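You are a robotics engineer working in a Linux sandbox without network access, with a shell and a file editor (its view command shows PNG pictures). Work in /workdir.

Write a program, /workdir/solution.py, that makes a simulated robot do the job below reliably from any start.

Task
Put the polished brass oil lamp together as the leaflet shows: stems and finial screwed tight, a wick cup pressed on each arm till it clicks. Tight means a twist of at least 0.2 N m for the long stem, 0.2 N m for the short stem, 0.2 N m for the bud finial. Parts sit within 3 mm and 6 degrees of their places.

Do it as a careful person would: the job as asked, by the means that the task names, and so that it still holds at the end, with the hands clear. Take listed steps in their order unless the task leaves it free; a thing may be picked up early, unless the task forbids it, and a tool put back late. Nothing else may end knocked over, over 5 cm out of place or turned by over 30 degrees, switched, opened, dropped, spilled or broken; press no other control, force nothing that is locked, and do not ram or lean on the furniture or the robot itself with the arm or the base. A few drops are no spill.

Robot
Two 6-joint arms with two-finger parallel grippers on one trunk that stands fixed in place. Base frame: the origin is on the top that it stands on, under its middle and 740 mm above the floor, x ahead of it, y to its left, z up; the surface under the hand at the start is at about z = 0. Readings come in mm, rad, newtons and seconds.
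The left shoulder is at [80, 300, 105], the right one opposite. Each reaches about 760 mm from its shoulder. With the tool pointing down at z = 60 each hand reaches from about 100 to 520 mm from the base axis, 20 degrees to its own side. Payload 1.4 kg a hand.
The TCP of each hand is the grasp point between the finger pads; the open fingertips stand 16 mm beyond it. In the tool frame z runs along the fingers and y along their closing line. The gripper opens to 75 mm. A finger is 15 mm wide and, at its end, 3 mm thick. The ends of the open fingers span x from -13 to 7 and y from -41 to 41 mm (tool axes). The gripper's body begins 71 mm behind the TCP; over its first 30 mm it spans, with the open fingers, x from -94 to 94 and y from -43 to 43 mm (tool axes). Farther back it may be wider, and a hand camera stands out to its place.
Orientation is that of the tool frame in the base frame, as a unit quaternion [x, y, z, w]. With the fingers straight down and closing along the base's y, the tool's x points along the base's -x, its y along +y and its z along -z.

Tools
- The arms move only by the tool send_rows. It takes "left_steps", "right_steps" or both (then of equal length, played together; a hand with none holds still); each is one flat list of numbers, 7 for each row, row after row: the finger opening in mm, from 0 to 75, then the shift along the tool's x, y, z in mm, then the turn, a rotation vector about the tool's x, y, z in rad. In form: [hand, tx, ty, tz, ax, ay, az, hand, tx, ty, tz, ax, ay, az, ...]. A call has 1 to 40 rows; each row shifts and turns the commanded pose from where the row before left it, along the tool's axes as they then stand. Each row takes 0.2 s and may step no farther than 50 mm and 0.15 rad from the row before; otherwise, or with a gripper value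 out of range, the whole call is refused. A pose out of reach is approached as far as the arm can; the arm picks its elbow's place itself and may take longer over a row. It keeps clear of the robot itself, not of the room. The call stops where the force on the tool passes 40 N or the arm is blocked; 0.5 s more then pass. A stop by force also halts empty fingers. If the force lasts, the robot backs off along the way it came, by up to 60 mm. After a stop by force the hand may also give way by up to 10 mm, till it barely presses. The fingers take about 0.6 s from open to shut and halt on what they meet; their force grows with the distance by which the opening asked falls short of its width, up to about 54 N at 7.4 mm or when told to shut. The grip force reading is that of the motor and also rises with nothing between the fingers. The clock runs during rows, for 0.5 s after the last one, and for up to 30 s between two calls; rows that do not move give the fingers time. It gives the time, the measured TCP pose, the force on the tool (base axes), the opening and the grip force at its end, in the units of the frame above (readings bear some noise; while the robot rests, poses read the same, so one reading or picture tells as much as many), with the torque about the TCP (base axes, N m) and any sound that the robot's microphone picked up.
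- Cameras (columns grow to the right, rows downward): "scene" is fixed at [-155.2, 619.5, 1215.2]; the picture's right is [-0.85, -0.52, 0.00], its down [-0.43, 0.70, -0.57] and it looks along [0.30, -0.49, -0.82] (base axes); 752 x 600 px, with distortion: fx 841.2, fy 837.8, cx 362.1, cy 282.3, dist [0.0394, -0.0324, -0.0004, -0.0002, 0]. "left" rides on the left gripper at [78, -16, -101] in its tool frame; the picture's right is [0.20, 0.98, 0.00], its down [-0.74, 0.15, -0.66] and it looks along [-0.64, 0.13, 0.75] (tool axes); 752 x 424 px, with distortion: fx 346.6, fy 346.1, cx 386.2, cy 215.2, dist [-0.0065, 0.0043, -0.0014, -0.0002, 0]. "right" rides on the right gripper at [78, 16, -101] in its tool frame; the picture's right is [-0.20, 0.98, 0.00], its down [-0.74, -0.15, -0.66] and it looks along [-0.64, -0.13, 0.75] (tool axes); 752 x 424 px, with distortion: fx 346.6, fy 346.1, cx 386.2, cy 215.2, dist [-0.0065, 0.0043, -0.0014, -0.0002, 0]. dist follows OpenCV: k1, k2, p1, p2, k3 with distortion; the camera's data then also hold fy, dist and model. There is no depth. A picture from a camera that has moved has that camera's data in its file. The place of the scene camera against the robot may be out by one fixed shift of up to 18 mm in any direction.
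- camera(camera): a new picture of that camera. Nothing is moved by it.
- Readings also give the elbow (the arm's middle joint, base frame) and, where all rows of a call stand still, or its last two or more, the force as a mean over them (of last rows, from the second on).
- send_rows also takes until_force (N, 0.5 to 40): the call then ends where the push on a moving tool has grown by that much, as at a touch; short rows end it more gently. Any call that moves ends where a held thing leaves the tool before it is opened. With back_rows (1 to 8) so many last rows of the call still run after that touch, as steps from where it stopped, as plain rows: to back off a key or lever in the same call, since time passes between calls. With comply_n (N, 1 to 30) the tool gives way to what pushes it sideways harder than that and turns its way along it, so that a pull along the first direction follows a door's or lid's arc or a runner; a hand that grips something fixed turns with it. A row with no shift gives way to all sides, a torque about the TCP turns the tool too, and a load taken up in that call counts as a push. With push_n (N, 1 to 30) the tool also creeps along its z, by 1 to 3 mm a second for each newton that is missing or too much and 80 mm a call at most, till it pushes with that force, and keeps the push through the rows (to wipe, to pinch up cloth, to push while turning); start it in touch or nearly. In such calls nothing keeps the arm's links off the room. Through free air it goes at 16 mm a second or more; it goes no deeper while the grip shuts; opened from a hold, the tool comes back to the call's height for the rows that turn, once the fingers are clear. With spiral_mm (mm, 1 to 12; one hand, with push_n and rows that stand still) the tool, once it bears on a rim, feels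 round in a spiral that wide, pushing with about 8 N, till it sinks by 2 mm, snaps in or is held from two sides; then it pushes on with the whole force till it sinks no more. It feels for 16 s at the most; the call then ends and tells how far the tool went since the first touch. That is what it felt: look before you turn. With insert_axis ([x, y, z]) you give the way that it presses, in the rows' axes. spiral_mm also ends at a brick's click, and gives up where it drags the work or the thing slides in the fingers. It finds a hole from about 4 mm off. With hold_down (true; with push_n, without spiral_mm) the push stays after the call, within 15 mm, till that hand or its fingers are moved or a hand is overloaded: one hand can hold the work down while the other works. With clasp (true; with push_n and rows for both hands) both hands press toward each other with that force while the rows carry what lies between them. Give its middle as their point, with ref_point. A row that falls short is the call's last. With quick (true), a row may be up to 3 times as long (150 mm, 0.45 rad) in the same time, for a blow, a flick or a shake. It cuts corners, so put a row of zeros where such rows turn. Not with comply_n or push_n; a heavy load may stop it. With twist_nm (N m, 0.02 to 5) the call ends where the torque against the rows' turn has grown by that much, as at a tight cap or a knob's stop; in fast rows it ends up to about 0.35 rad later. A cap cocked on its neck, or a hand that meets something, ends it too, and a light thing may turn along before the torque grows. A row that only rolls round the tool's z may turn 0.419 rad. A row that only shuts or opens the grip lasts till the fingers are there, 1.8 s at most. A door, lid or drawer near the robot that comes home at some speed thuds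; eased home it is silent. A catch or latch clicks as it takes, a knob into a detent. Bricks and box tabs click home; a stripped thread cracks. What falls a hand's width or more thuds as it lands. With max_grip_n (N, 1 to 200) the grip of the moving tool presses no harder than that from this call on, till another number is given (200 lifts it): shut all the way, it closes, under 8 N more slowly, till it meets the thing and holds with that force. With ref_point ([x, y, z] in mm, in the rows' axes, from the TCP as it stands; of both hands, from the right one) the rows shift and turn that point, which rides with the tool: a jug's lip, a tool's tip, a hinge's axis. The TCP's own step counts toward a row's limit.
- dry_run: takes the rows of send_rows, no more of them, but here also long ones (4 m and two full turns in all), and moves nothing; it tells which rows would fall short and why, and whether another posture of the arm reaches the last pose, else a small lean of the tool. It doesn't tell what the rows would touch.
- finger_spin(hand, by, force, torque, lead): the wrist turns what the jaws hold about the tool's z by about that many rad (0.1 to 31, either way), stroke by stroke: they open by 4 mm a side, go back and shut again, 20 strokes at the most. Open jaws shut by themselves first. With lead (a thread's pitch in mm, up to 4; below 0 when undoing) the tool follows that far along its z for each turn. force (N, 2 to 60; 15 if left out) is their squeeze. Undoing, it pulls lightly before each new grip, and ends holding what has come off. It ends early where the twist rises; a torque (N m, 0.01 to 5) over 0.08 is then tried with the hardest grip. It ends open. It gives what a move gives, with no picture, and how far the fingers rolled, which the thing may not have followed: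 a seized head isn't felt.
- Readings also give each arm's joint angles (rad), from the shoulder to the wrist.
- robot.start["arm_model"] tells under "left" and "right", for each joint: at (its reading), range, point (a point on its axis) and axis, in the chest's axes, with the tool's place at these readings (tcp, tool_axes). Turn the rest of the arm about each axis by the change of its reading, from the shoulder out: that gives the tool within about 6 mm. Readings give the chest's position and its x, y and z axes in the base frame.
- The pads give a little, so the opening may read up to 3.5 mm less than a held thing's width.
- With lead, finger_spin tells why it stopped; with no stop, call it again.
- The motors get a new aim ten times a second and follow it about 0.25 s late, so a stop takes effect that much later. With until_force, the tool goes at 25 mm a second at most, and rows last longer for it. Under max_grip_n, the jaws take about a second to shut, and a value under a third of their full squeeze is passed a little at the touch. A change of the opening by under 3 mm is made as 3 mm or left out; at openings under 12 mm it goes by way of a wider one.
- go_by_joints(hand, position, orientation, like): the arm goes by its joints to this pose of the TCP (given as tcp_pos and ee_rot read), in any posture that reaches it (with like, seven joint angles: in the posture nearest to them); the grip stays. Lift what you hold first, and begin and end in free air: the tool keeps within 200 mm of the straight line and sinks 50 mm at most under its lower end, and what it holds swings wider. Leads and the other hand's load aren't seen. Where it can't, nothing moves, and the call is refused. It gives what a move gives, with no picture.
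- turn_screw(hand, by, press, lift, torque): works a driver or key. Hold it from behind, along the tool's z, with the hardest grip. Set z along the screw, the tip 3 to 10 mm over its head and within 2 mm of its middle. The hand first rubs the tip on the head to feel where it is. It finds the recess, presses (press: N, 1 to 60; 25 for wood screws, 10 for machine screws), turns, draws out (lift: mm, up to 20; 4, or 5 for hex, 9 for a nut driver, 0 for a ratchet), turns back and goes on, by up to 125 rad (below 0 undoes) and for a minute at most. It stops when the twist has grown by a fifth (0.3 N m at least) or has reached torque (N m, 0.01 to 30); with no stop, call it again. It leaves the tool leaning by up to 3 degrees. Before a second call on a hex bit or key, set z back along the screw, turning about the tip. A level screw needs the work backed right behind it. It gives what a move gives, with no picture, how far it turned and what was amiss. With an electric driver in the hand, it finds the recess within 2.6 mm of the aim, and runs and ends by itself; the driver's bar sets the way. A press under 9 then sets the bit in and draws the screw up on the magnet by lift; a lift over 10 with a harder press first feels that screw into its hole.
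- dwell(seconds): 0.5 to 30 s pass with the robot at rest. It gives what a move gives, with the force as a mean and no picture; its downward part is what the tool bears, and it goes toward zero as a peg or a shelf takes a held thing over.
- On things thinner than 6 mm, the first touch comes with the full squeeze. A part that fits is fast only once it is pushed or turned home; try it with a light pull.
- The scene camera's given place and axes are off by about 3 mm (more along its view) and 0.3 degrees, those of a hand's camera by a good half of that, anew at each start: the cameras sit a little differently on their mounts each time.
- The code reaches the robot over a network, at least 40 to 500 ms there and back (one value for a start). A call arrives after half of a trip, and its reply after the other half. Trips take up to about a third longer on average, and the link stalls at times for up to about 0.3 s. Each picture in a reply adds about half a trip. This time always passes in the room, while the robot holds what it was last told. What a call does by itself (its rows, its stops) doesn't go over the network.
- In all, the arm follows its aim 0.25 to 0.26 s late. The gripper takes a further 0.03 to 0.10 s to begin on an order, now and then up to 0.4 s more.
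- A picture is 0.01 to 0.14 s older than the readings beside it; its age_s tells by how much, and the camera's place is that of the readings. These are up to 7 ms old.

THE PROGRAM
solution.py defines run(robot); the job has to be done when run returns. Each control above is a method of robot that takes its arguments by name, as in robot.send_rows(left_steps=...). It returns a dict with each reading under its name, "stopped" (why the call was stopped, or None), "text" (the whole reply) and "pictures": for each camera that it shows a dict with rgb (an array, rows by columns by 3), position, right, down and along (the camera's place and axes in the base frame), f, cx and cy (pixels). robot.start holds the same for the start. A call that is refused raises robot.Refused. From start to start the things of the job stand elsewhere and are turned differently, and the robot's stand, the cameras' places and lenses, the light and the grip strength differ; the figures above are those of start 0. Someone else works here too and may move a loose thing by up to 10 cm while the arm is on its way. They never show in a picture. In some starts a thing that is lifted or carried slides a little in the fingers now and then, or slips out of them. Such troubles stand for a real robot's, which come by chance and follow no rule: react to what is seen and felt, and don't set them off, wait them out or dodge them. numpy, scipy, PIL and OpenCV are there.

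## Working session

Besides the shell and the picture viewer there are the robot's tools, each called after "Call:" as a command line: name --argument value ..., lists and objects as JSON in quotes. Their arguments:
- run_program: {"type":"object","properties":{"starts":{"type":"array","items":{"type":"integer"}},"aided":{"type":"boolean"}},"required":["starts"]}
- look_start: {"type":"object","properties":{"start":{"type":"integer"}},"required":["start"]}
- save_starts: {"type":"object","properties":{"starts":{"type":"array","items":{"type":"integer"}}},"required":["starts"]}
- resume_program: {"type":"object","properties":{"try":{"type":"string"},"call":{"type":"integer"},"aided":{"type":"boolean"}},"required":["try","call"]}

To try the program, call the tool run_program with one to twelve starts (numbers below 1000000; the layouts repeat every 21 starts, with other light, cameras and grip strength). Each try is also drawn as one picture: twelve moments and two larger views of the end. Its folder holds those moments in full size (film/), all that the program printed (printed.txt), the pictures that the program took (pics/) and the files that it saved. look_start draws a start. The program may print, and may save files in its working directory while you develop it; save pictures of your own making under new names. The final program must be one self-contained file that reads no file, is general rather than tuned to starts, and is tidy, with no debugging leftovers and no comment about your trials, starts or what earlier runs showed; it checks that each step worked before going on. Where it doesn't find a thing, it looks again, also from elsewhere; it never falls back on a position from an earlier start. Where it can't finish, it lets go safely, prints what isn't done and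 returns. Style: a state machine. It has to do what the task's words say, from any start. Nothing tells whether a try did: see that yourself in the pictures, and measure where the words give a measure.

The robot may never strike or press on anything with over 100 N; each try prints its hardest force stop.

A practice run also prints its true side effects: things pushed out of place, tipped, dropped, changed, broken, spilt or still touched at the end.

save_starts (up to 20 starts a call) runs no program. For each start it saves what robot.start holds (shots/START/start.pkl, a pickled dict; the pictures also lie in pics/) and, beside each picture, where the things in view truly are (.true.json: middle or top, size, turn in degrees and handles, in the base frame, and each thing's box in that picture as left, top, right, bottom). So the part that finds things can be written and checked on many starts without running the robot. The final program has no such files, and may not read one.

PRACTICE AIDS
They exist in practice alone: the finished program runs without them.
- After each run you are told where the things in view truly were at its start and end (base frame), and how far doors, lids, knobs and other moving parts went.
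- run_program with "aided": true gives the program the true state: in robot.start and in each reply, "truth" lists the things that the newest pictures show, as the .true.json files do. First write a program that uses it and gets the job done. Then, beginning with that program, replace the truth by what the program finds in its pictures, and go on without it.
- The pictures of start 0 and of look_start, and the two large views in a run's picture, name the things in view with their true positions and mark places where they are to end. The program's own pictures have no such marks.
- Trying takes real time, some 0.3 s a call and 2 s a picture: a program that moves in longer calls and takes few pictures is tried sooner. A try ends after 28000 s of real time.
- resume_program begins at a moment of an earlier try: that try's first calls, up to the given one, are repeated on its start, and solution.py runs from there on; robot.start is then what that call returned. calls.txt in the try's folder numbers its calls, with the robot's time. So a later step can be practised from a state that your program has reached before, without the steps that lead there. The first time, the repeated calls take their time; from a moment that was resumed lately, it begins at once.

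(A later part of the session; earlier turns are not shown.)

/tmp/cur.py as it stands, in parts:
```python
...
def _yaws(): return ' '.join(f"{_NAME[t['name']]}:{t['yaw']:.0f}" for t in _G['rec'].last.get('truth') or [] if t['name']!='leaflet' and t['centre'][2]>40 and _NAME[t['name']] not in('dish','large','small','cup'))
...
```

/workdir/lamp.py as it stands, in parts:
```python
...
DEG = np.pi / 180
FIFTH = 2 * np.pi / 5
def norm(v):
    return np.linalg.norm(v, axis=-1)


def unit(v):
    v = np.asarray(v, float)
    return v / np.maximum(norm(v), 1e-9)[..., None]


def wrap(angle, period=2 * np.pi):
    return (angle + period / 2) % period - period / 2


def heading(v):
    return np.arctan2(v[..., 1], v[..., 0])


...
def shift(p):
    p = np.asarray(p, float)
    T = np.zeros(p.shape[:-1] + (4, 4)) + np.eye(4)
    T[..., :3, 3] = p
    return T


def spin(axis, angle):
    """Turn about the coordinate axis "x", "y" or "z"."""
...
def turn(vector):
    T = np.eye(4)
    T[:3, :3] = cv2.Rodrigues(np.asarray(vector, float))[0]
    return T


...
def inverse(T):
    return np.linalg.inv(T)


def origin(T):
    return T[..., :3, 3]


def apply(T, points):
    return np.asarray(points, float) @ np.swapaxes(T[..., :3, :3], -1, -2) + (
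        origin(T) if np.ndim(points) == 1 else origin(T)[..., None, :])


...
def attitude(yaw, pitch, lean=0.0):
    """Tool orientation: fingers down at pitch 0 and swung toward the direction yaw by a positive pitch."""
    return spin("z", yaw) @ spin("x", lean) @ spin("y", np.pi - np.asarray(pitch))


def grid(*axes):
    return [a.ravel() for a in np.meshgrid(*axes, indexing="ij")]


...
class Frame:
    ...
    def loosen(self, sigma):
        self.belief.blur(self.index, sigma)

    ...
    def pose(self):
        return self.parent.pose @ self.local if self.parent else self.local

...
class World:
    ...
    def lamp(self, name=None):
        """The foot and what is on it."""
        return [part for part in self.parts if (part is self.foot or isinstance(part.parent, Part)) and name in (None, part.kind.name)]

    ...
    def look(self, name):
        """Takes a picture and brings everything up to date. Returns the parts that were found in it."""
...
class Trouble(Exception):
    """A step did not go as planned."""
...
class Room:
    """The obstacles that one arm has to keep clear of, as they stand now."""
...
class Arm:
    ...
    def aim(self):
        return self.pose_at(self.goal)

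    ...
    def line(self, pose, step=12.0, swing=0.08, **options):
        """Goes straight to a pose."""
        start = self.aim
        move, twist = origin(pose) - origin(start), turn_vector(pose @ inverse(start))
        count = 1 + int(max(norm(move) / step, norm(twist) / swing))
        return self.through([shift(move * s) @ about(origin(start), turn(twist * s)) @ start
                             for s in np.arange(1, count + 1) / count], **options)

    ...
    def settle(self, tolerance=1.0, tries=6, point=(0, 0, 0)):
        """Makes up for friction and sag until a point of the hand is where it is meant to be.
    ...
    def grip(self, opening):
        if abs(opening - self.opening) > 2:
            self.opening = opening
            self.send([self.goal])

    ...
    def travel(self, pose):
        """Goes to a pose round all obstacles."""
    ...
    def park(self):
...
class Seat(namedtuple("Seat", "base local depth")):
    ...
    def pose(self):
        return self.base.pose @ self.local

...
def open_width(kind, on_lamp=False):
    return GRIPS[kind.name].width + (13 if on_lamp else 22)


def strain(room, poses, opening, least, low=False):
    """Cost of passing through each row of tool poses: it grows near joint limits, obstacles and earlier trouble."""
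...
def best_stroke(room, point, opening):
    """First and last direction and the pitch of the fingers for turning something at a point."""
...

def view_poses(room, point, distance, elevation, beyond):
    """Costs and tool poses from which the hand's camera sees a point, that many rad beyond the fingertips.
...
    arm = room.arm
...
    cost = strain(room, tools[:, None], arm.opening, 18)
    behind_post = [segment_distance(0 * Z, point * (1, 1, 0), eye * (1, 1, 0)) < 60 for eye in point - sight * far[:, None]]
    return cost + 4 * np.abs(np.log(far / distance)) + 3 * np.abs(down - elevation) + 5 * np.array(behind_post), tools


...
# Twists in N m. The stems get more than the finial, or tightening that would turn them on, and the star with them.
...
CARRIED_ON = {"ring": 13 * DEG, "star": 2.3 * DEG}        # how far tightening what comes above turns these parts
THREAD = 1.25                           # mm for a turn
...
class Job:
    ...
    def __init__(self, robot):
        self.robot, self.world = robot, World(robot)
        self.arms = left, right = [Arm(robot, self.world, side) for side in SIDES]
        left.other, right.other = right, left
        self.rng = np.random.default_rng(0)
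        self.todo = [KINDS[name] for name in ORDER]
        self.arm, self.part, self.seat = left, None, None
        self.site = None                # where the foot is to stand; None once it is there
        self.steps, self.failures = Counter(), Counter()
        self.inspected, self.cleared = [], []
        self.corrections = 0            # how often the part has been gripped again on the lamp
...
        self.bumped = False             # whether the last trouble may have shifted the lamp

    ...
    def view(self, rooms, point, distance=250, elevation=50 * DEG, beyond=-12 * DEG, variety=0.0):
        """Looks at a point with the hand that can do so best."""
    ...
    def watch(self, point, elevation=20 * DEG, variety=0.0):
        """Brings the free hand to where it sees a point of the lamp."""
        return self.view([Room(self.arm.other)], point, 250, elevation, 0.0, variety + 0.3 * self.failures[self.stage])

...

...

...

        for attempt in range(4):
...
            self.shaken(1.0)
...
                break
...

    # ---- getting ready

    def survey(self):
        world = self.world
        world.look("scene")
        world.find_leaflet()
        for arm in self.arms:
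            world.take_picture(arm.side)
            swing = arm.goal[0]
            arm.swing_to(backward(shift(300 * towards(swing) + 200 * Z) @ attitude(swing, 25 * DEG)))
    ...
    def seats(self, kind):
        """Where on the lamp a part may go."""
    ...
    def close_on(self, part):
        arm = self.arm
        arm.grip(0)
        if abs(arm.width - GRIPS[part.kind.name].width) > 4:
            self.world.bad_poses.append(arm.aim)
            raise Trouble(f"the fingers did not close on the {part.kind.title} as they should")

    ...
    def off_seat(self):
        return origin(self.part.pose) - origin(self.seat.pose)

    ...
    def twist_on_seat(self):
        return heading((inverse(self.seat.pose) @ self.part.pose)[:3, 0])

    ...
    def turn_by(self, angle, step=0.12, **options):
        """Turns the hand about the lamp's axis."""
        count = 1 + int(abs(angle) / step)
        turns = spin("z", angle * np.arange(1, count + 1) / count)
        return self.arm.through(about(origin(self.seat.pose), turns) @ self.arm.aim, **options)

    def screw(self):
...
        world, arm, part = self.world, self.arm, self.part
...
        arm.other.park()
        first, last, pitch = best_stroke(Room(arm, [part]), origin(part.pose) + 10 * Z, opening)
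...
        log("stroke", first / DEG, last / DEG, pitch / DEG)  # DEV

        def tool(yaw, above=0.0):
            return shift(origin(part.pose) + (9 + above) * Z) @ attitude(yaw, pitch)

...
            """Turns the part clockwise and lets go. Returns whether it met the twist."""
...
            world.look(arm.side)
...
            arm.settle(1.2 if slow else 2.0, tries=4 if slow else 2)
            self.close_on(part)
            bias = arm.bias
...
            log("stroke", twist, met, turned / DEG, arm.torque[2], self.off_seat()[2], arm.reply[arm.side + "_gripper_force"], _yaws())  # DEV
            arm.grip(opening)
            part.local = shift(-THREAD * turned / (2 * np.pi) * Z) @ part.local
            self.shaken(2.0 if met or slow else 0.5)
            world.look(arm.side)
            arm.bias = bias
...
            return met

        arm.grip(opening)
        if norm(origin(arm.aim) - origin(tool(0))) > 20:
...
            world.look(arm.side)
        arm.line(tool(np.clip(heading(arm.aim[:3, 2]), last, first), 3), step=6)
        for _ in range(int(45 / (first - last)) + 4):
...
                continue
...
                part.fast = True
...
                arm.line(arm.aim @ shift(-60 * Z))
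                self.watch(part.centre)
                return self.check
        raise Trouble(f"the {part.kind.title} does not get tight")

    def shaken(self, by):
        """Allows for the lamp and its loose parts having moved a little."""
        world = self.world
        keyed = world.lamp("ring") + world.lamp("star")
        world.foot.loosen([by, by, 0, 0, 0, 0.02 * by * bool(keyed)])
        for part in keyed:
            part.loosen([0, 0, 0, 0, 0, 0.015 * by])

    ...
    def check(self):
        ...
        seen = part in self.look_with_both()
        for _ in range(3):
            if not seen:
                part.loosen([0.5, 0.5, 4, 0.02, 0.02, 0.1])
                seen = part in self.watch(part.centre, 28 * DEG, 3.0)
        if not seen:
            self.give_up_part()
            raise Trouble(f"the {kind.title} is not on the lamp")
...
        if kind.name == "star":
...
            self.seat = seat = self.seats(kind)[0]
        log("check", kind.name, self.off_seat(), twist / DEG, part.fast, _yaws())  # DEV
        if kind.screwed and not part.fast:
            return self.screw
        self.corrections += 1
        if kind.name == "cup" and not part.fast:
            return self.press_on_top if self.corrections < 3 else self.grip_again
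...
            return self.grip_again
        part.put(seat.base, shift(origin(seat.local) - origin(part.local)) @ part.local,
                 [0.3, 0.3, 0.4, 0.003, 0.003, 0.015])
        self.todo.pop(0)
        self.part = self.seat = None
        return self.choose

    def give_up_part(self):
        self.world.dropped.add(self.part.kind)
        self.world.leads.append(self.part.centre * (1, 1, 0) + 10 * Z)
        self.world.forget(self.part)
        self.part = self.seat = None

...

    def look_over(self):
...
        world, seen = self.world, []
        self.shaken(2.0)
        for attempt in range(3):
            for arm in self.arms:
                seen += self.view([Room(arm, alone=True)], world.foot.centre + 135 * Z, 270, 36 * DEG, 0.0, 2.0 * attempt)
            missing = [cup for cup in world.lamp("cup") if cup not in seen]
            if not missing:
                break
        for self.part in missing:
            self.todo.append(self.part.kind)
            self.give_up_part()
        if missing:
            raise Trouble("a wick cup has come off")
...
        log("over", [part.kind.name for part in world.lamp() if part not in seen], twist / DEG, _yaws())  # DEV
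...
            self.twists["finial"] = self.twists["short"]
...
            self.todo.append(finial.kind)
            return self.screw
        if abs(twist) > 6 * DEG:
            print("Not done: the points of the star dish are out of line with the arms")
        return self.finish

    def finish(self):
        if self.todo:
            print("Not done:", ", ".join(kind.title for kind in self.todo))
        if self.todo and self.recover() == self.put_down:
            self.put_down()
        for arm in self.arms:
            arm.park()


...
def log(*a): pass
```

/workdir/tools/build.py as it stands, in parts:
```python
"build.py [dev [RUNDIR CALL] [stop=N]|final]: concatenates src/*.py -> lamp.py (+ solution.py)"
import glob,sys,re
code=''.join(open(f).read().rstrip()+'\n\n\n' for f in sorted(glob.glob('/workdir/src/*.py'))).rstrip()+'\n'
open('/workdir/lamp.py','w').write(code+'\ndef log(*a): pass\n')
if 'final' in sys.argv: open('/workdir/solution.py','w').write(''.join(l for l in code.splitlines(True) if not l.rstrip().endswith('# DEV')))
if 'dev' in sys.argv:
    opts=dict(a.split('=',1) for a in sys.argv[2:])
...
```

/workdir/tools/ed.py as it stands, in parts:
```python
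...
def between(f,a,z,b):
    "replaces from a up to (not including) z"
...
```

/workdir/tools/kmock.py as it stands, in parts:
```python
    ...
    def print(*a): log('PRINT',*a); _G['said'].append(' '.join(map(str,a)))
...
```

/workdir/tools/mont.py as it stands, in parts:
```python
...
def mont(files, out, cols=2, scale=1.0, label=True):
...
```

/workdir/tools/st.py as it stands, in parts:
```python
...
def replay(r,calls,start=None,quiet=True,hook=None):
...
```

```bash
cd /workdir; tools/e <<'E'
sub('h','''SNUG, TIGHT = 0.15, 0.28
FULL_TWIST = {"long": 0.45, "short": 0.6, "finial": 0.4}
''','''SNUG, TIGHT = 0.15, 0.3
TWISTS = {"long": [0.45], "short": [0.6, 0.6], "finial": [0.38]}
''')
sub('h','self.twists = dict(FULL_TWIST)','self.twists = dict(TWISTS)')
sub('h','"star": 2.7 * DEG}','"star": 2.3 * DEG}')
between('h','''    def screw(self):''','''    def shaken(self, by):''','''    def screw(self):
        """Runs a stem or the finial down in quick strokes, tightens it in slow ones and tries it in one more."""
        world, arm, part = self.world, self.arm, self.part
        opening, twists = open_width(part.kind), self.twists[part.kind.name]
        arm.other.park()
        first, last, pitch = best_stroke(Room(arm, [part]), origin(part.pose) + 10 * Z, opening)
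        middle = (first + last) / 2
        log("stroke", first / DEG, last / DEG, pitch / DEG)  # DEV

        def tool(yaw, above=0.0):
            return shift(origin(part.pose) + (9 + above) * Z) @ attitude(yaw, pitch)

        def stroke(twist):
            """Turns the part clockwise and lets go. Returns whether it met the twist."""
            slow = twist > SNUG
            sweep = min(first - last, 0.99 if slow else np.pi)
            start = middle + sweep / 2
            self.turn_by(wrap(start - heading(arm.aim[:3, 2])))
            world.look(arm.side)
            arm.line(tool(start))
            arm.settle(1.2 if slow else 2.0, tries=4 if slow else 2)
            self.close_on(part)
            bias = arm.bias
            met = self.turn_by(-sweep, 0.025 if slow else 0.12, twist_nm=twist)
            turned = wrap(start - heading(arm.hand.pose[:3, 2]))
            log("stroke", twist, met, turned / DEG, arm.torque[2], self.off_seat()[2], arm.reply[arm.side + "_gripper_force"], _yaws())  # DEV
            arm.grip(opening)
            part.local = shift(-THREAD * turned / (2 * np.pi) * Z) @ part.local
            self.shaken(2.0 if met or slow else 0.5)
            world.look(arm.side)
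            arm.bias = bias
            arm.line(tool(start - turned, 6))
            return met

        arm.grip(opening)
        if norm(origin(arm.aim) - origin(tool(0))) > 20:
            arm.travel(tool(middle) @ shift(-60 * Z))
            world.look(arm.side)
        arm.line(tool(np.clip(heading(arm.aim[:3, 2]), last, first), 3), step=6)
        for _ in range(int(45 / (first - last)) + 4):
            if not stroke(SNUG):
                continue
            for twist in twists:
                stroke(twist)
            if stroke(TIGHT):
                part.fast = True
                self.turn_by(wrap(middle - heading(arm.aim[:3, 2])))
                arm.line(arm.aim @ shift(-60 * Z))
                self.watch(part.centre)
                return self.check
        raise Trouble(f"the {part.kind.title} does not get tight")

''')
sub('h','''    # ---- getting ready
''','''    def star_twist(self):
        """Looks from above how far the points of the star are turned anticlockwise from the arms of the ring."""
        (ring,), (star,) = map(self.world.lamp, ("ring", "star"))

        def twist():
            return wrap(heading((inverse(ring.local) @ star.local)[:3, 0]), FIFTH)

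        for attempt in range(4):
            before = twist()
            self.shaken(1.0)
            star.loosen([0, 0, 0, 0, 0, 0.15])
            seen = self.view([Room(arm, alone=True) for arm in self.arms], star.centre, 215, 66 * DEG, variety=0.7 * attempt)
            log("twist", star in seen, ring in seen, twist() / DEG, _yaws())  # DEV
            if star in seen and ring in seen and abs(twist() - before) < 1.2 * DEG:
                break
        return twist()

    # ---- getting ready
''')
sub('h','''        if kind.name == "star":
            self.watch(part.centre, 55 * DEG)
            self.seat = seat = self.seats(kind)[0]
        height, twist = self.off_seat()[2], wrap(self.twist_on_seat(), FIFTH) * (kind.name == "star")
''','''        height, twist = self.off_seat()[2], 0.0
        if kind.name == "star":
            twist = self.star_twist() - CARRIED_ON["star"]
            self.seat = seat = self.seats(kind)[0]
''')
sub('h','''        if not part.fast and self.corrections < 4 and (height > 2.5 or abs(twist) > 2 * DEG):
''','''        if not part.fast and self.corrections < 4 and height > 2.5 or abs(twist) > (1.2 + 0.3 * self.corrections) * DEG:
''')
between('h','''    def look_over(self):''','''    def finish(self):''','''    def look_over(self):
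        """Looks at the finished lamp from both sides and from above. A star that lags is carried on by the finial."""
        world, seen = self.world, []
        self.shaken(2.0)
        for attempt in range(3):
            for arm in self.arms:
                seen += self.view([Room(arm, alone=True)], world.foot.centre + 135 * Z, 270, 36 * DEG, 0.0, 2.0 * attempt)
            missing = [cup for cup in world.lamp("cup") if cup not in seen]
            if not missing:
                break
        for self.part in missing:
            self.todo.append(self.part.kind)
            self.give_up_part()
        if missing:
            raise Trouble("a wick cup has come off")
        twist = self.star_twist()
        log("over", [part.kind.name for part in world.lamp() if part not in seen], twist / DEG, _yaws())  # DEV
        if twist > 3.5 * DEG and self.twists["finial"] != self.twists["short"]:
            self.twists["finial"] = self.twists["short"]
            finial = self.part = world.lamp("finial")[0]
            finial.fast, self.seat = False, self.seats(finial.kind)[0]
            self.todo.append(finial.kind)
            return self.screw
        if abs(twist) > 6 * DEG:
            print("Not done: the points of the star dish are out of line with the arms")
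        return self.finish

''')
between('g','''def view_poses(''','''    cost = strain(room, tools[:, None], arm.opening, 18)''','''def view_poses(room, point, distance, elevation, beyond):
    """Costs and tool poses from which the hand's camera sees a point, that many rad beyond the fingertips.
    For a steep view the hand is rolled about the line of sight."""
    arm = room.arm
    bearing, camera = heading(point - origin(arm.hand.parent.pose)), origin(arm.hand.camera.local)
    yaw, down, far, roll = grid(np.arange(-75, 76, 25) * DEG, elevation + np.arange(-24, 25, 8) * DEG,
                                distance * np.array([0.85, 1, 1.2, 1.5, 1.9]), [-1.4, -1, 1, 1.4] if elevation > 1 else [0])
    ray = apply(spin("y", beyond), unit(-camera))
    tools = attitude(bearing + yaw, 52 * DEG - beyond - down) @ [turn(ray * angle) for angle in roll]
    sight = tools[:, :3, :3] @ ray
    tools = shift(point - sight * far[:, None] - apply(tools, camera)) @ tools
''')
E
python tools/build.py dev calls=2600; timeout 500 python tools/kmock.py 0 3 2 2 2>&1 | tail -8 | cut -c1-200
```

```text
0 OK puts 1 cpu 21 
1 OK puts 3 cpu 29 
2 OK puts 7 cpu 41 
```

Call:
run_program --starts '[23,24,25,26,27,28,29,31,32,33,35,36]' --aided true

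```text
start 23: the program ran to its end; ended at 1752 s after 1142 calls; force stops 0; side effects: none; picture: runs/033_start23/film.png
truly, at the start (base frame, mm): lamp foot middle [479.0, 106.0, 46.0], turned 100.0 degrees; wide drip dish middle [339.0, 482.0, 10.0], turned 94.0 degrees; large bead middle [239.0, 57.0, 14.0], turned -60.0 degrees; five-armed ring middle [434.0, -151.0, 12.0], turned -87.0 degrees; small bead middle [359.0, 147.0, 10.0], turned 5.0 degrees; small star dish middle [515.0, 455.0, 11.0], turned -167.0 degrees; long stem middle [328.0, 46.0, 14.0], turned 87.0 degrees; short stem middle [419.0, 275.0, 13.0], turned 49.0 degrees; bud finial middle [262.0, -28.0, 13.0], turned 152.0 degrees; wick cup middle [225.0, 130.0, 11.0], turned -169.0 degrees; wick cup middle [395.0, -293.0, 11.0], turned -125.0 degrees; wick cup middle [296.0, -160.0, 11.0], turned -34.0 degrees; wick cup middle [480.0, -267.0, 11.0], turned -10.0 degrees; wick cup middle [438.0, -21.0, 11.0], turned 82.0 degrees; leaflet middle [696.0, 73.0, 133.0], turned -92.0 degrees
truly, at the end (base frame, mm): lamp foot middle [262.0, 3.0, 46.0], turned 137.0 degrees; wide drip dish middle [262.0, 3.0, 44.0], turned 8.0 degrees; large bead middle [261.0, 4.0, 68.0], turned -109.0 degrees; five-armed ring middle [260.0, -3.0, 144.0], turned -21.0 degrees; small bead middle [261.0, 4.0, 166.0], turned -106.0 degrees; small star dish middle [262.0, 3.0, 225.0], turned 125.0 degrees; long stem middle [262.0, 3.0, 133.0], turned 55.0 degrees; short stem middle [262.0, 3.0, 210.0], turned 117.0 degrees; bud finial middle [262.0, 3.0, 263.0], turned -107.0 degrees; wick cup middle [244.0, 69.0, 157.0], turned -139.0 degrees; wick cup middle [315.0, -39.0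, 157.0], turned -17.0 degrees; wick cup middle [238.0, -60.0, 157.0], turned 15.0 degrees; wick cup middle [319.0, 41.0, 157.0], turned -25.0 degrees; wick cup middle [194.0, 7.0, 157.0], turned 114.0 degrees

left 0 calls 1142 cpu 125 wall 2533

start 24: the program ran to its end; ended at 1873 s after 1168 calls; force stops 0; side effects: none; picture: runs/033_start24/film.png
truly, at the start (base frame, mm): lamp foot middle [379.0, 219.0, 46.0], turned 177.0 degrees; wide drip dish middle [132.0, 494.0, 10.0], turned 88.0 degrees; large bead middle [242.0, 375.0, 14.0], turned 75.0 degrees; five-armed ring middle [454.0, -9.0, 12.0], turned 100.0 degrees; small bead middle [368.0, 357.0, 10.0], turned 23.0 degrees; small star dish middle [302.0, 520.0, 11.0], turned 119.0 degrees; long stem middle [493.0, 383.0, 14.0], turned -122.0 degrees; short stem middle [529.0, 519.0, 13.0], turned 161.0 degrees; bud finial middle [184.0, -150.0, 13.0], turned -123.0 degrees; wick cup middle [296.0, -21.0, 11.0], turned 5.0 degrees; wick cup middle [404.0, -186.0, 11.0], turned -117.0 degrees; wick cup middle [153.0, 180.0, 11.0], turned -94.0 degrees; wick cup middle [492.0, -279.0, 11.0], turned -76.0 degrees; wick cup middle [364.0, -249.0, 11.0], turned -15.0 degrees; leaflet middle [662.0, 242.0, 133.0], turned -93.0 degrees
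truly, at the end (base frame, mm): lamp foot middle [253.0, 5.0, 46.0], turned 138.0 degrees; wide drip dish middle [254.0, 4.0, 44.0], turned 12.0 degrees; large bead middle [253.0, 5.0, 68.0], turned 19.0 degrees; five-armed ring middle [259.0, 8.0, 144.0], turned 124.0 degrees; small bead middle [253.0, 5.0, 166.0], turned -63.0 degrees; small star dish middle [254.0, 5.0, 225.0], turned -20.0 degrees; long stem middle [253.0, 5.0, 133.0], turned 74.0 degrees; short stem middle [253.0, 5.0, 210.0], turned 121.0 degrees; bud finial middle [253.0, 5.0, 263.0], turned -127.0 degrees; wick cup middle [235.0, 70.0, 157.0], turned -102.0 degrees; wick cup middle [186.0, 7.0, 157.0], turned -106.0 degrees; wick cup middle [230.0, -59.0, 157.0], turned -110.0 degrees; wick cup middle [310.0, 43.0, 157.0], turned -86.0 degrees; wick cup middle [307.0, -37.0, 157.0], turned 115.0 degrees

left 0 calls 1168 cpu 127 wall 2578

start 25: the program ran to its end; ended at 2190 s after 1126 calls; force stops 0; side effects: none; picture: runs/033_start25/film.png
truly, at the start (base frame, mm): lamp foot middle [502.0, 339.0, 46.0], turned 136.0 degrees; wide drip dish middle [480.0, 593.0, 10.0], turned 132.0 degrees; large bead middle [455.0, 84.0, 14.0], turned 147.0 degrees; five-armed ring middle [266.0, -256.0, 12.0], turned -129.0 degrees; small bead middle [643.0, 359.0, 10.0], turned 120.0 degrees; small star dish middle [696.0, 503.0, 11.0], turned -104.0 degrees; long stem middle [683.0, 244.0, 14.0], turned -118.0 degrees; short stem middle [319.0, 303.0, 13.0], turned 48.0 degrees; bud finial middle [417.0, 157.0, 13.0], turned -153.0 degrees; wick cup middle [95.0, 104.0, 11.0], turned -145.0 degrees; wick cup middle [196.0, 8.0, 11.0], turned 3.0 degrees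; wick cup middle [317.0, 103.0, 11.0], turned -133.0 degrees; wick cup middle [298.0, 180.0, 11.0], turned -10.0 degrees; leaflet middle [624.0, -57.0, 133.0], turned -135.0 degrees
truly, at the end (base frame, mm): lamp foot middle [270.0, 2.0, 46.0], turned 142.0 degrees; wide drip dish middle [270.0, 3.0, 44.0], turned 54.0 degrees; large bead middle [270.0, 3.0, 68.0], turned 110.0 degrees; five-armed ring middle [269.0, -4.0, 144.0], turned -18.0 degrees; small bead middle [270.0, 3.0, 166.0], turned -69.0 degrees; small star dish middle [270.0, 2.0, 225.0], turned -162.0 degrees; long stem middle [270.0, 2.0, 133.0], turned 78.0 degrees; short stem middle [270.0, 2.0, 210.0], turned 111.0 degrees; bud finial middle [270.0, 2.0, 263.0], turned 118.0 degrees; wick cup middle [250.0, -62.0, 157.0], turned 163.0 degrees; wick cup middle [250.0, 67.0, 157.0], turned 25.0 degrees; wick cup middle [326.0, 42.0, 157.0], turned -15.0 degrees; wick cup middle [326.0, -38.0, 157.0], turned 1.0 degrees; wick cup middle [203.0, 3.0, 157.0], turned -22.0 degrees

left 0 calls 1126 cpu 115 wall 2833

start 26: the program ran to its end; ended at 1905 s after 1127 calls; force stops 0; side effects: none; picture: runs/033_start26/film.png
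truly, at the start (base frame, mm): lamp foot middle [298.0, 180.0, 46.0], turned 96.0 degrees; wide drip dish middle [497.0, 510.0, 10.0], turned -87.0 degrees; large bead middle [430.0, 91.0, 14.0], turned 90.0 degrees; five-armed ring middle [300.0, -286.0, 12.0], turned 20.0 degrees; small bead middle [644.0, 192.0, 10.0], turned 96.0 degrees; small star dish middle [433.0, 294.0, 11.0], turned 125.0 degrees; long stem middle [624.0, 321.0, 14.0], turned -86.0 degrees; short stem middle [454.0, -14.0, 13.0], turned -76.0 degrees; bud finial middle [341.0, -69.0, 13.0], turned -167.0 degrees; wick cup middle [203.0, 51.0, 11.0], turned -168.0 degrees; wick cup middle [146.0, -139.0, 11.0], turned -66.0 degrees; wick cup middle [366.0, 6.0, 11.0], turned -38.0 degrees; wick cup middle [228.0, -61.0, 11.0], turned 97.0 degrees; leaflet middle [634.0, -115.0, 133.0], turned -138.0 degrees
truly, at the end (base frame, mm): lamp foot middle [235.0, 34.0, 46.0], turned 150.0 degrees; wide drip dish middle [235.0, 34.0, 44.0], turned -171.0 degrees; large bead middle [235.0, 35.0, 68.0], turned 54.0 degrees; five-armed ring middle [240.0, 31.0, 144.0], turned 56.0 degrees; small bead middle [235.0, 34.0, 166.0], turned 2.0 degrees; small star dish middle [235.0, 34.0, 225.0], turned 58.0 degrees; long stem middle [235.0, 34.0, 133.0], turned 110.0 degrees; short stem middle [235.0, 34.0, 210.0], turned -130.0 degrees; bud finial middle [235.0, 34.0, 263.0], turned -96.0 degrees; wick cup middle [167.0, 32.0, 157.0], turned -149.0 degrees; wick cup middle [292.0, -3.0, 157.0], turned -94.0 degrees; wick cup middle [217.0, -31.0, 157.0], turned -80.0 degrees; wick cup middle [211.0, 98.0, 157.0], turned 69.0 degrees; wick cup middle [288.0, 77.0, 157.0], turned -51.0 degrees

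left 0 calls 1127 cpu 134 wall 2669

start 27: the program ran to its end; ended at 1730 s after 1095 calls; force stops 0; side effects: none; picture: runs/033_start27/film.png
truly, at the start (base frame, mm): lamp foot middle [379.0, 196.0, 46.0], turned -8.0 degrees; wide drip dish middle [307.0, 479.0, 10.0], turned 111.0 degrees; large bead middle [527.0, 285.0, 14.0], turned -51.0 degrees; five-armed ring middle [379.0, -21.0, 12.0], turned -92.0 degrees; small bead middle [522.0, 362.0, 10.0], turned -80.0 degrees; small star dish middle [462.0, 476.0, 11.0], turned -115.0 degrees; long stem middle [155.0, 61.0, 14.0], turned -169.0 degrees; short stem middle [166.0, 187.0, 13.0], turned 39.0 degrees; bud finial middle [258.0, 34.0, 13.0], turned -51.0 degrees; wick cup middle [542.0, 72.0, 11.0], turned 64.0 degrees; wick cup middle [255.0, 115.0, 11.0], turned 85.0 degrees; wick cup middle [429.0, -185.0, 11.0], turned 45.0 degrees; wick cup middle [132.0, -66.0, 11.0], turned -70.0 degrees; leaflet middle [692.0, 167.0, 133.0], turned -90.0 degrees
truly, at the end (base frame, mm): lamp foot middle [284.0, -17.0, 46.0], turned -40.0 degrees; wide drip dish middle [284.0, -17.0, 44.0], turned 21.0 degrees; large bead middle [283.0, -17.0, 68.0], turned -162.0 degrees; five-armed ring middle [277.0, -17.0, 144.0], turned -91.0 degrees; small bead middle [284.0, -16.0, 166.0], turned 70.0 degrees; small star dish middle [284.0, -17.0, 225.0], turned -163.0 degrees; long stem middle [284.0, -17.0, 133.0], turned -127.0 degrees; short stem middle [284.0, -17.0, 210.0], turned 110.0 degrees; bud finial middle [284.0, -17.0, 263.0], turned 149.0 degrees; wick cup middle [264.0, 48.0, 157.0], turned 42.0 degrees; wick cup middle [339.0, 22.0, 157.0], turned -7.0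 degrees; wick cup middle [337.0, -58.0, 157.0], turned 169.0 degrees; wick cup middle [215.0, -15.0, 157.0], turned 59.0 degrees; wick cup middle [261.0, -81.0, 157.0], turned -113.0 degrees

left 0 calls 1095 cpu 111 wall 2463

start 28: the program ran to its end; ended at 1682 s after 1076 calls; force stops 0; side effects: none; picture: runs/033_start28/film.png
truly, at the start (base frame, mm): lamp foot middle [426.0, 113.0, 46.0], turned -173.0 degrees; wide drip dish middle [227.0, 526.0, 10.0], turned -47.0 degrees; large bead middle [235.0, 288.0, 14.0], turned 102.0 degrees; five-armed ring middle [419.0, -130.0, 12.0], turned 110.0 degrees; small bead middle [490.0, 313.0, 10.0], turned 6.0 degrees; small star dish middle [389.0, 351.0, 11.0], turned -37.0 degrees; long stem middle [48.0, 167.0, 14.0], turned 146.0 degrees; short stem middle [168.0, 98.0, 13.0], turned 94.0 degrees; bud finial middle [476.0, -285.0, 13.0], turned 60.0 degrees; wick cup middle [124.0, -96.0, 11.0], turned -18.0 degrees; wick cup middle [222.0, -54.0, 11.0], turned 2.0 degrees; wick cup middle [203.0, 220.0, 11.0], turned 65.0 degrees; wick cup middle [145.0, -29.0, 11.0], turned 64.0 degrees; leaflet middle [629.0, 109.0, 133.0], turned -91.0 degrees
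truly, at the end (base frame, mm): lamp foot middle [284.0, 7.0, 46.0], turned -171.0 degrees; wide drip dish middle [284.0, 7.0, 44.0], turned -157.0 degrees; large bead middle [283.0, 8.0, 68.0], turned 125.0 degrees; five-armed ring middle [289.0, 11.0, 144.0], turned 124.0 degrees; small bead middle [283.0, 8.0, 166.0], turned -64.0 degrees; small star dish middle [284.0, 8.0, 225.0], turned -91.0 degrees; long stem middle [284.0, 7.0, 133.0], turned 98.0 degrees; short stem middle [284.0, 7.0, 210.0], turned -130.0 degrees; bud finial middle [284.0, 7.0, 263.0], turned -108.0 degrees; wick cup middle [266.0, 73.0, 157.0], turned 4.0 degrees; wick cup middle [216.0, 11.0, 157.0], turned 20.0 degrees; wick cup middle [337.0, -34.0, 157.0], turned 94.0 degrees; wick cup middle [341.0, 45.0, 157.0], turned 74.0 degrees; wick cup middle [260.0, -56.0, 157.0], turned 59.0 degrees

left 0 calls 1076 cpu 115 wall 2412

start 29: the program ran to its end; ended at 1745 s after 1107 calls; force stops 0; side effects: none; picture: runs/033_start29/film.png
truly, at the start (base frame, mm): lamp foot middle [342.0, -168.0, 46.0], turned 7.0 degrees; wide drip dish middle [307.0, 222.0, 10.0], turned -29.0 degrees; large bead middle [438.0, 49.0, 14.0], turned -153.0 degrees; five-armed ring middle [471.0, -601.0, 12.0], turned 41.0 degrees; small bead middle [115.0, 33.0, 10.0], turned -68.0 degrees; small star dish middle [508.0, -51.0, 11.0], turned -101.0 degrees; long stem middle [527.0, 165.0, 14.0], turned 57.0 degrees; short stem middle [493.0, -229.0, 13.0], turned 114.0 degrees; bud finial middle [483.0, -423.0, 13.0], turned -72.0 degrees; wick cup middle [197.0, -394.0, 11.0], turned -137.0 degrees; wick cup middle [189.0, -512.0, 11.0], turned 146.0 degrees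; wick cup middle [203.0, -166.0, 11.0], turned -78.0 degrees; wick cup middle [413.0, -453.0, 11.0], turned -160.0 degrees
truly, at the end (base frame, mm): lamp foot middle [270.0, -9.0, 46.0], turned -40.0 degrees; wide drip dish middle [270.0, -9.0, 44.0], turned -35.0 degrees; large bead middle [270.0, -9.0, 68.0], turned 133.0 degrees; five-armed ring middle [276.0, -6.0, 144.0], turned 119.0 degrees; small bead middle [270.0, -10.0, 166.0], turned -168.0 degrees; small star dish middle [270.0, -9.0, 225.0], turned -97.0 degrees; long stem middle [270.0, -9.0, 133.0], turned 133.0 degrees; short stem middle [270.0, -9.0, 210.0], turned -149.0 degrees; bud finial middle [270.0, -9.0, 263.0], turned -117.0 degrees; wick cup middle [257.0, 58.0, 157.0], turned -105.0 degrees; wick cup middle [203.0, -1.0, 157.0], turned -66.0 degrees; wick cup middle [330.0, 25.0, 157.0], turned -24.0 degrees; wick cup middle [242.0, -71.0, 157.0], turned -128.0 degrees; wick cup middle [321.0, -55.0, 157.0], turned -37.0 degrees

left 0 calls 1107 cpu 125 wall 2511

start 31: the program ran to its end; ended at 2013 s after 1179 calls; force stops 0; side effects: none; picture: runs/033_start31/film.png
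truly, at the start (base frame, mm): lamp foot middle [436.0, 39.0, 46.0], turned 96.0 degrees; wide drip dish middle [265.0, 383.0, 10.0], turned 92.0 degrees; large bead middle [455.0, 177.0, 14.0], turned -31.0 degrees; five-armed ring middle [447.0, -211.0, 12.0], turned -16.0 degrees; small bead middle [414.0, 259.0, 10.0], turned 132.0 degrees; small star dish middle [467.0, 348.0, 11.0], turned 107.0 degrees; long stem middle [249.0, 110.0, 14.0], turned -155.0 degrees; short stem middle [348.0, 179.0, 13.0], turned 176.0 degrees; bud finial middle [205.0, -229.0, 13.0], turned 50.0 degrees; wick cup middle [428.0, -79.0, 11.0], turned 4.0 degrees; wick cup middle [222.0, 40.0, 11.0], turned -176.0 degrees; wick cup middle [238.0, -124.0, 11.0], turned 129.0 degrees; wick cup middle [229.0, -41.0, 11.0], turned -75.0 degrees; wick cup middle [254.0, -343.0, 11.0], turned 145.0 degrees; leaflet middle [676.0, 103.0, 133.0], turned -86.0 degrees
truly, at the end (base frame, mm): lamp foot middle [281.0, -17.0, 46.0], turned 6.0 degrees; wide drip dish middle [281.0, -17.0, 44.0], turned 72.0 degrees; large bead middle [281.0, -16.0, 68.0], turned -104.0 degrees; five-armed ring middle [278.0, -23.0, 144.0], turned -21.0 degrees; small bead middle [281.0, -17.0, 166.0], turned 83.0 degrees; small star dish middle [281.0, -17.0, 225.0], turned 51.0 degrees; long stem middle [281.0, -17.0, 133.0], turned 109.0 degrees; short stem middle [281.0, -17.0, 210.0], turned -141.0 degrees; bud finial middle [281.0, -17.0, 263.0], turned 20.0 degrees; wick cup middle [256.0, -80.0, 157.0], turned 11.0 degrees; wick cup middle [213.0, -13.0, 157.0], turned -117.0 degrees; wick cup middle [263.0, 49.0, 157.0], turned 27.0 degrees; wick cup middle [338.0, 20.0, 157.0], turned 127.0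 degrees; wick cup middle [333.0, -60.0, 157.0], turned -154.0 degrees
686 pick: the bud finial slipped out of the fingers
left 0 calls 1179 cpu 133 wall 2737

start 32: the program ran to its end; ended at 1760 s after 1162 calls; force stops 0; side effects: none; picture: runs/033_start32/film.png
truly, at the start (base frame, mm): lamp foot middle [189.0, 123.0, 46.0], turned -31.0 degrees; wide drip dish middle [219.0, 340.0, 10.0], turned -170.0 degrees; large bead middle [524.0, 188.0, 14.0], turned -65.0 degrees; five-armed ring middle [471.0, -250.0, 12.0], turned 3.0 degrees; small bead middle [429.0, 78.0, 10.0], turned 92.0 degrees; small star dish middle [362.0, 339.0, 11.0], turned -117.0 degrees; long stem middle [550.0, 351.0, 14.0], turned -169.0 degrees; short stem middle [422.0, -113.0, 13.0], turned 87.0 degrees; bud finial middle [449.0, -402.0, 13.0], turned -80.0 degrees; wick cup middle [243.0, -76.0, 11.0], turned -15.0 degrees; wick cup middle [308.0, -94.0, 11.0], turned 22.0 degrees; wick cup middle [285.0, -192.0, 11.0], turned -84.0 degrees; wick cup middle [523.0, -52.0, 11.0], turned -56.0 degrees; wick cup middle [334.0, -402.0, 11.0], turned -100.0 degrees; leaflet middle [691.0, -2.0, 133.0], turned -89.0 degrees
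truly, at the end (base frame, mm): lamp foot middle [248.0, 27.0, 46.0], turned -5.0 degrees; wide drip dish middle [248.0, 27.0, 44.0], turned 42.0 degrees; large bead middle [247.0, 27.0, 68.0], turned -98.0 degrees; five-armed ring middle [254.0, 23.0, 144.0], turned 50.0 degrees; small bead middle [248.0, 27.0, 166.0], turned 62.0 degrees; small star dish middle [248.0, 27.0, 225.0], turned -166.0 degrees; long stem middle [248.0, 27.0, 133.0], turned 127.0 degrees; short stem middle [248.0, 27.0, 210.0], turned -131.0 degrees; bud finial middle [248.0, 27.0, 263.0], turned -125.0 degrees; wick cup middle [306.0, 63.0, 157.0], turned 5.0 degrees; wick cup middle [223.0, -36.0, 157.0], turned -26.0 degrees; wick cup middle [232.0, 93.0, 157.0], turned -159.0 degrees; wick cup middle [181.0, 31.0, 157.0], turned -46.0 degrees; wick cup middle [301.0, -17.0, 157.0], turned 72.0 degrees
62 pick: the wick cup slipped out of the fingers
left 0 calls 1162 cpu 133 wall 2508

start 33: the program ran to its end; ended at 1673 s after 1002 calls; force stops 0; side effects: none; picture: runs/033_start33/film.png
truly, at the start (base frame, mm): lamp foot middle [269.0, 137.0, 46.0], turned 85.0 degrees; wide drip dish middle [382.0, 306.0, 10.0], turned -108.0 degrees; large bead middle [263.0, 4.0, 14.0], turned 4.0 degrees; five-armed ring middle [424.0, -289.0, 12.0], turned 167.0 degrees; small bead middle [334.0, -44.0, 10.0], turned 14.0 degrees; small star dish middle [550.0, 308.0, 11.0], turned -69.0 degrees; long stem middle [250.0, 445.0, 14.0], turned -178.0 degrees; short stem middle [417.0, -39.0, 13.0], turned -29.0 degrees; bud finial middle [270.0, -84.0, 13.0], turned 68.0 degrees; wick cup middle [445.0, -147.0, 11.0], turned -174.0 degrees; wick cup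 middle [292.0, -297.0, 11.0], turned -3.0 degrees; wick cup middle [200.0, -333.0, 11.0], turned 164.0 degrees; wick cup middle [411.0, 121.0, 11.0], turned 3.0 degrees; wick cup middle [117.0, -51.0, 11.0], turned 156.0 degrees; leaflet middle [682.0, -39.0, 133.0], turned -86.0 degrees
truly, at the end (base frame, mm): lamp foot middle [260.0, 5.0, 46.0], turned 142.0 degrees; wide drip dish middle [260.0, 5.0, 44.0], turned -169.0 degrees; large bead middle [260.0, 6.0, 68.0], turned 56.0 degrees; five-armed ring middle [254.0, 5.0, 144.0], turned -92.0 degrees; small bead middle [260.0, 6.0, 166.0], turned 52.0 degrees; small star dish middle [260.0, 6.0, 225.0], turned -95.0 degrees; long stem middle [260.0, 5.0, 133.0], turned 110.0 degrees; short stem middle [260.0, 5.0, 210.0], turned 125.0 degrees; bud finial middle [249.0, -199.0, 13.0], turned 34.0 degrees; wick cup middle [445.0, -147.0, 11.0], turned -174.0 degrees; wick cup middle [292.0, -297.0, 11.0], turned -3.0 degrees; wick cup middle [200.0, -333.0, 11.0], turned 164.0 degrees; wick cup middle [411.0, 121.0, 11.0], turned 3.0 degrees; wick cup middle [45.0, -97.0, 11.0], turned 156.0 degrees; leaflet middle [682.0, -39.0, 133.0], turned -86.0 degrees

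left 7 calls 1002 cpu 106 wall 1971

start 35: the program ran to its end; ended at 1040 s after 356 calls; force stops 0; side effects: none; picture: runs/033_start35/film.png
truly, at the start (base frame, mm): lamp foot middle [343.0, 29.0, 46.0], turned -1.0 degrees; wide drip dish middle [203.0, 415.0, 10.0], turned -46.0 degrees; large bead middle [406.0, 179.0, 14.0], turned -177.0 degrees; five-armed ring middle [367.0, -201.0, 12.0], turned -29.0 degrees; small bead middle [340.0, 191.0, 10.0], turned 112.0 degrees; small star dish middle [405.0, 289.0, 11.0], turned 71.0 degrees; long stem middle [335.0, 527.0, 14.0], turned -100.0 degrees; short stem middle [475.0, 54.0, 13.0], turned 50.0 degrees; bud finial middle [544.0, -318.0, 13.0], turned 84.0 degrees; wick cup middle [552.0, -143.0, 11.0], turned -15.0 degrees; wick cup middle [293.0, -367.0, 11.0], turned -33.0 degrees; wick cup middle [176.0, -92.0, 11.0], turned 107.0 degrees; wick cup middle [513.0, -16.0, 11.0], turned 154.0 degrees; wick cup middle [241.0, 201.0, 11.0], turned 104.0 degrees; leaflet middle [664.0, 143.0, 133.0], turned -88.0 degrees
truly, at the end (base frame, mm): lamp foot middle [343.0, 29.0, 46.0], turned -1.0 degrees; wide drip dish middle [203.0, 415.0, 10.0], turned -46.0 degrees; large bead middle [406.0, 179.0, 14.0], turned -177.0 degrees; five-armed ring middle [367.0, -201.0, 12.0], turned -29.0 degrees; small bead middle [340.0, 191.0, 10.0], turned 112.0 degrees; small star dish middle [405.0, 289.0, 11.0], turned 71.0 degrees; long stem middle [335.0, 527.0, 14.0], turned -100.0 degrees; short stem middle [475.0, 54.0, 13.0], turned 50.0 degrees; bud finial middle [544.0, -318.0, 13.0], turned 84.0 degrees; wick cup middle [293.0, -367.0, 11.0], turned -33.0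 degrees; wick cup middle [176.0, -92.0, 11.0], turned 107.0 degrees; wick cup middle [513.0, -16.0, 11.0], turned 154.0 degrees; wick cup middle [241.0, 201.0, 11.0], turned 104.0 degrees; leaflet middle [664.0, 143.0, 133.0], turned -88.0 degrees
198 pick: the five-armed ring is not where it was seen
215 pick: the five-armed ring is not where it was seen
238 pick: the five-armed ring is not where it was seen
246 pick: the five-armed ring is not where it was seen
254 pick: the five-armed ring is not where it was seen
268 pick: the five-armed ring is not where it was seen
273 pick: the five-armed ring is not where it was seen
283 slide_foot: the foot is not where it was seen
308 slide_foot: the foot is not where it was seen
340 pick: the bud finial is not where it was seen
347 pick: the five-armed ring is not where it was seen
356 slide_foot: the foot is not where it was seen
left 13 calls 356 cpu 157 wall 928

start 36: the program ran to its end; ended at 1548 s after 1030 calls; force stops 0; side effects: none; picture: runs/033_start36/film.png
truly, at the start (base frame, mm): lamp foot middle [401.0, 108.0, 46.0], turned 89.0 degrees; wide drip dish middle [285.0, 468.0, 10.0], turned 170.0 degrees; five-armed ring middle [474.0, -189.0, 12.0], turned -78.0 degrees; small bead middle [406.0, 330.0, 10.0], turned 35.0 degrees; small star dish middle [512.0, 487.0, 11.0], turned 61.0 degrees; long stem middle [336.0, 260.0, 14.0], turned 165.0 degrees; short stem middle [531.0, 91.0, 13.0], turned -131.0 degrees; bud finial middle [159.0, -54.0, 13.0], turned -76.0 degrees; wick cup middle [340.0, -338.0, 11.0], turned -59.0 degrees; wick cup middle [190.0, 44.0, 11.0], turned 11.0 degrees; wick cup middle [142.0, -136.0, 11.0], turned -130.0 degrees; wick cup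 middle [247.0, -191.0, 11.0], turned -159.0 degrees; wick cup middle [261.0, -265.0, 11.0], turned 139.0 degrees; leaflet middle [699.0, 77.0, 133.0], turned -91.0 degrees
truly, at the end (base frame, mm): lamp foot middle [298.0, -32.0, 46.0], turned 77.0 degrees; wide drip dish middle [298.0, -32.0, 44.0], turned 52.0 degrees; large bead middle [298.0, -32.0, 68.0], turned -130.0 degrees; five-armed ring middle [295.0, -38.0, 144.0], turned -24.0 degrees; small bead middle [298.0, -32.0, 166.0], turned -35.0 degrees; small star dish middle [298.0, -32.0, 225.0], turned -25.0 degrees; long stem middle [298.0, -32.0, 133.0], turned 117.0 degrees; short stem middle [298.0, -32.0, 210.0], turned 104.0 degrees; bud finial middle [298.0, -32.0, 263.0], turned 123.0 degrees; wick cup middle [357.0, 2.0, 157.0], turned -86.0 degrees; wick cup middle [284.0, 35.0, 157.0], turned -22.0 degrees; wick cup middle [230.0, -25.0, 157.0], turned -68.0 degrees; wick cup middle [270.0, -94.0, 157.0], turned 172.0 degrees; wick cup middle [348.0, -77.0, 157.0], turned 171.0 degrees
59 slide_foot: the lamp is not to be seen
957 pick: the wick cup is not where it was seen
left 0 calls 1030 cpu 110 wall 2245
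```

```bash
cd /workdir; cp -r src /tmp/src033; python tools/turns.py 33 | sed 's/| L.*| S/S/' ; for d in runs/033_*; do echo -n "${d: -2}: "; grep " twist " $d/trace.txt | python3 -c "
import sys,re
for l in sys.stdin:
    Y={k:int(v) for k,v in re.findall(r'(\w+):(-?\d+)',l)}; a=l.split(); print(a[0],a[2][0]+a[3][0],'%.1f/%d'%(float(a[4]),(Y['star']-Y['ring']+36)%72-36),end=' | ')
print()"; done
```

```text
033_23  Sl 1094/1072 T 1105/1100 F 1107/1101 T 1107/1101 | Fr 1107/1101/2166 T 1107/1102/2172 T 1107/1103/2172 | end 1107/1102/2172
033_24  Sl 1092/1082 F 1105/1101 T 1106/1103 T 1106/1103 | Fr 1106/1103/2171 T 1106/1104/2176 T 1107/1104/2176 | end 1106/1105/2176
033_25  Sl 1093/1072 T 1104/1098 T 1105/1101 T 1105/1101 | Fl 1105/1101/2167 T 1105/1102/2173 T 1105/1102/2174 | end 1105/1102/2174
033_26  Sr 1093/1073 T 1105/1102 T 1104/1103 T 1104/1103 | Fr 1104/1102/2169 T 1104/1103/2173 T 1104/1103/2174 | end 1104/1103/2173
033_27  Sl 1093/1072 T 1104/1099 T 1105/1099 T 1105/1099 | Fl 1105/1099/2168 T 1105/1100/2174 T 1105/1100/2174 | end 1105/1100/2174
033_28  Sr 1096/1080 T 1106/1094 F 1108/1102 T 1108/1103 | Fr 1108/1103/2170 T 1108/1103/2173 T 1108/1104/2172 | end 1108/1104/2172
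033_29  Sr 1089/1081 F 1105/1099 T 1106/1100 T 1106/1100 | Fr 1106/1100/2172 T 1106/1100/2174 T 1106/1100/2174 | end 1106/1100/2174
033_31  Sr 1093/1082 T 1103/1096 T 1105/1097 T 1105/1097 | Fr 1105/1096/2166 T 1105/1100/2175 T 1105/1101/2174 | end 1105/1101/2174
033_32  Sr 1087/1084 T 1104/1087 T 1106/1098 T 1106/1098 | Fr 1106/1098/2166 T 1106/1100/2176 T 1106/1101/2176 | end 1106/1101/2175
033_33  Sl 1092/1081 F 1105/1099 T 1106/1101 T 1106/1101 | end 1106/1101
033_35  | end 
033_36  Sl 1092/1084 T 1104/1095 T 1104/1095 T 1104/1096 | Fl 1105/1096/2163 T 1105/1099/2173 T 1105/1100/2173 | end 1105/1100/2172
23: 641 TT -1.4/-1 | 668 TT 2.6/3 | 1139 TT 1.6/2 | 1140 TT 1.9/2 | 
24: 622 TT -4.4/-4 | 626 TT -3.9/-4 | 653 TT -7.5/-7 | 658 TT -7.5/-7 | 688 TT 1.9/2 | 1166 TT 0.8/0 | 
25: 643 TT 2.0/1 | 1119 TT 0.8/0 | 1124 TT -0.1/0 | 
26: 592 TF -2.1/-2 | 594 TT -2.4/-2 | 617 TF 1.9/2 | 618 TF 2.1/2 | 619 TF 2.5/2 | 624 TT 2.3/2 | 1124 TT 1.3/2 | 
27: 631 TT 1.6/2 | 1092 TT 0.3/0 | 1093 TT 0.6/0 | 
28: 606 TT 2.2/2 | 1072 TT 1.8/1 | 1074 TT 1.1/1 | 
29: 550 TT 4.0/3 | 574 TT -3.7/-4 | 577 TT -3.8/-4 | 602 TT 0.3/0 | 1105 TT -0.1/0 | 
31: 670 TT 3.3/4 | 1177 TT 0.3/0 | 
32: 634 TT 6.9/7 | 661 TT 3.3/3 | 1160 TT 0.8/0 | 
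33: 716 TT -0.4/1 | 744 TT -6.3/-6 | 772 TT 0.1/1 | 800 TT -4.3/-4 | 827 TT -1.9/-1 | 858 TT -5.1/-5 | 889 TT -1.2/0 | 916 TT -4.1/-3 | 944 TT -2.0/-1 | 972 TT -4.0/-4 | 1002 TT -3.0/-3 | 
35: 
36: 546 TT 2.7/3 | 1026 TT -1.9/-1 | 1028 TT -1.4/-1 | 
```

```bash
cd /workdir; head -24 runs/033_start35/trace.txt | cut -c1-190
```

```text
   0 STATE survey  t=0.0 cpu=0
   1    look s n=12 +dish,foot?,star?,long,ring?,short?,large?,cup?,small?,cup?,finial?,finial?
   8    look s n=2 leads=1
  11    look s n=3 +long? leads=1
  11 STATE take_stock  t= cpu=17
  12    look s n=2 leads=1
  14    look r n=1 -long,large? leads=3
  16    look r n=0 -cup? leads=4
  20    look l n=2 +cup -small? leads=5
  24    look l n=4 +star,large,small -star? leads=3
  27    look l n=5 +foot,finial? -foot? leads=2 | foot 0.82/0.7 err [ -5.5 -10.3  -0.5] tilt 0/0
  30    look l n=4 +short,cup -short?,long? leads=1 | foot 0.89/0.4 err [ -4.1 -11.7  -0.6] tilt 0/0
  33    look r n=0 -finial?,short leads=2 | foot 0.17/0.0 err [ -4.1 -11.7  -0.6] tilt 0/0
  36    look l n=3 +short,finial? leads=2 | foot 0.00/0.0 err [ -4.  -11.7  -0.5] tilt 0/0
  38    look l n=3 +cup leads=1 | foot 1.00/0.0 err [ -3.5 -11.8  -0.6] tilt 0/0
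  41    look r n=1 +cup? -ring?,finial?,short,cup leads=4 | foot 0.00/0.1 err [ -3.5 -11.8  -0.6] tilt 0/0
  43    look r n=1 -cup,cup? leads=6 | foot 0.00/0.3 err [ -5.6 -11.8  -0.6] tilt 0/0
  45    look r n=2 +ring,cup? leads=4 | foot 0.00/0.2 err [-10.5 -21.7  -0.6] tilt 0/0
  47    look r n=2 +short? -finial? leads=4 | foot 0.09/0.1 err [-11.9 -27.9  -0.6] tilt 0/0
  49    look r n=2 +short? leads=4 | foot 0.08/0.4 err [-17.1 -31.5  -0.6] tilt 0/0
  52    look l n=5 +short -ring,short?,short? leads=5 | foot 0.65/0.2 err [-18.5 -31.4  -0.6] tilt 0/0
  54    look l n=6 leads=5 | foot 0.73/0.2 err [-17.4 -31.   -0.7] tilt 0/0
  57    look r n=1 +finial? -cup,short leads=7 | foot 0.03/0.4 err [-17.4 -31.   -0.7] tilt 0/0
  60    look r n=1 +large? leads=5 | foot 0.00/0.4 err [-17.4 -31.   -0.7] tilt 0/0
```

```bash
cd /workdir; tools/py <<'E'
job,a=replay('33.35',[1,14,16,33],start=0)
mont(a,'/workdir/my/m1.png',2)
E
```

```text
(no output)
```

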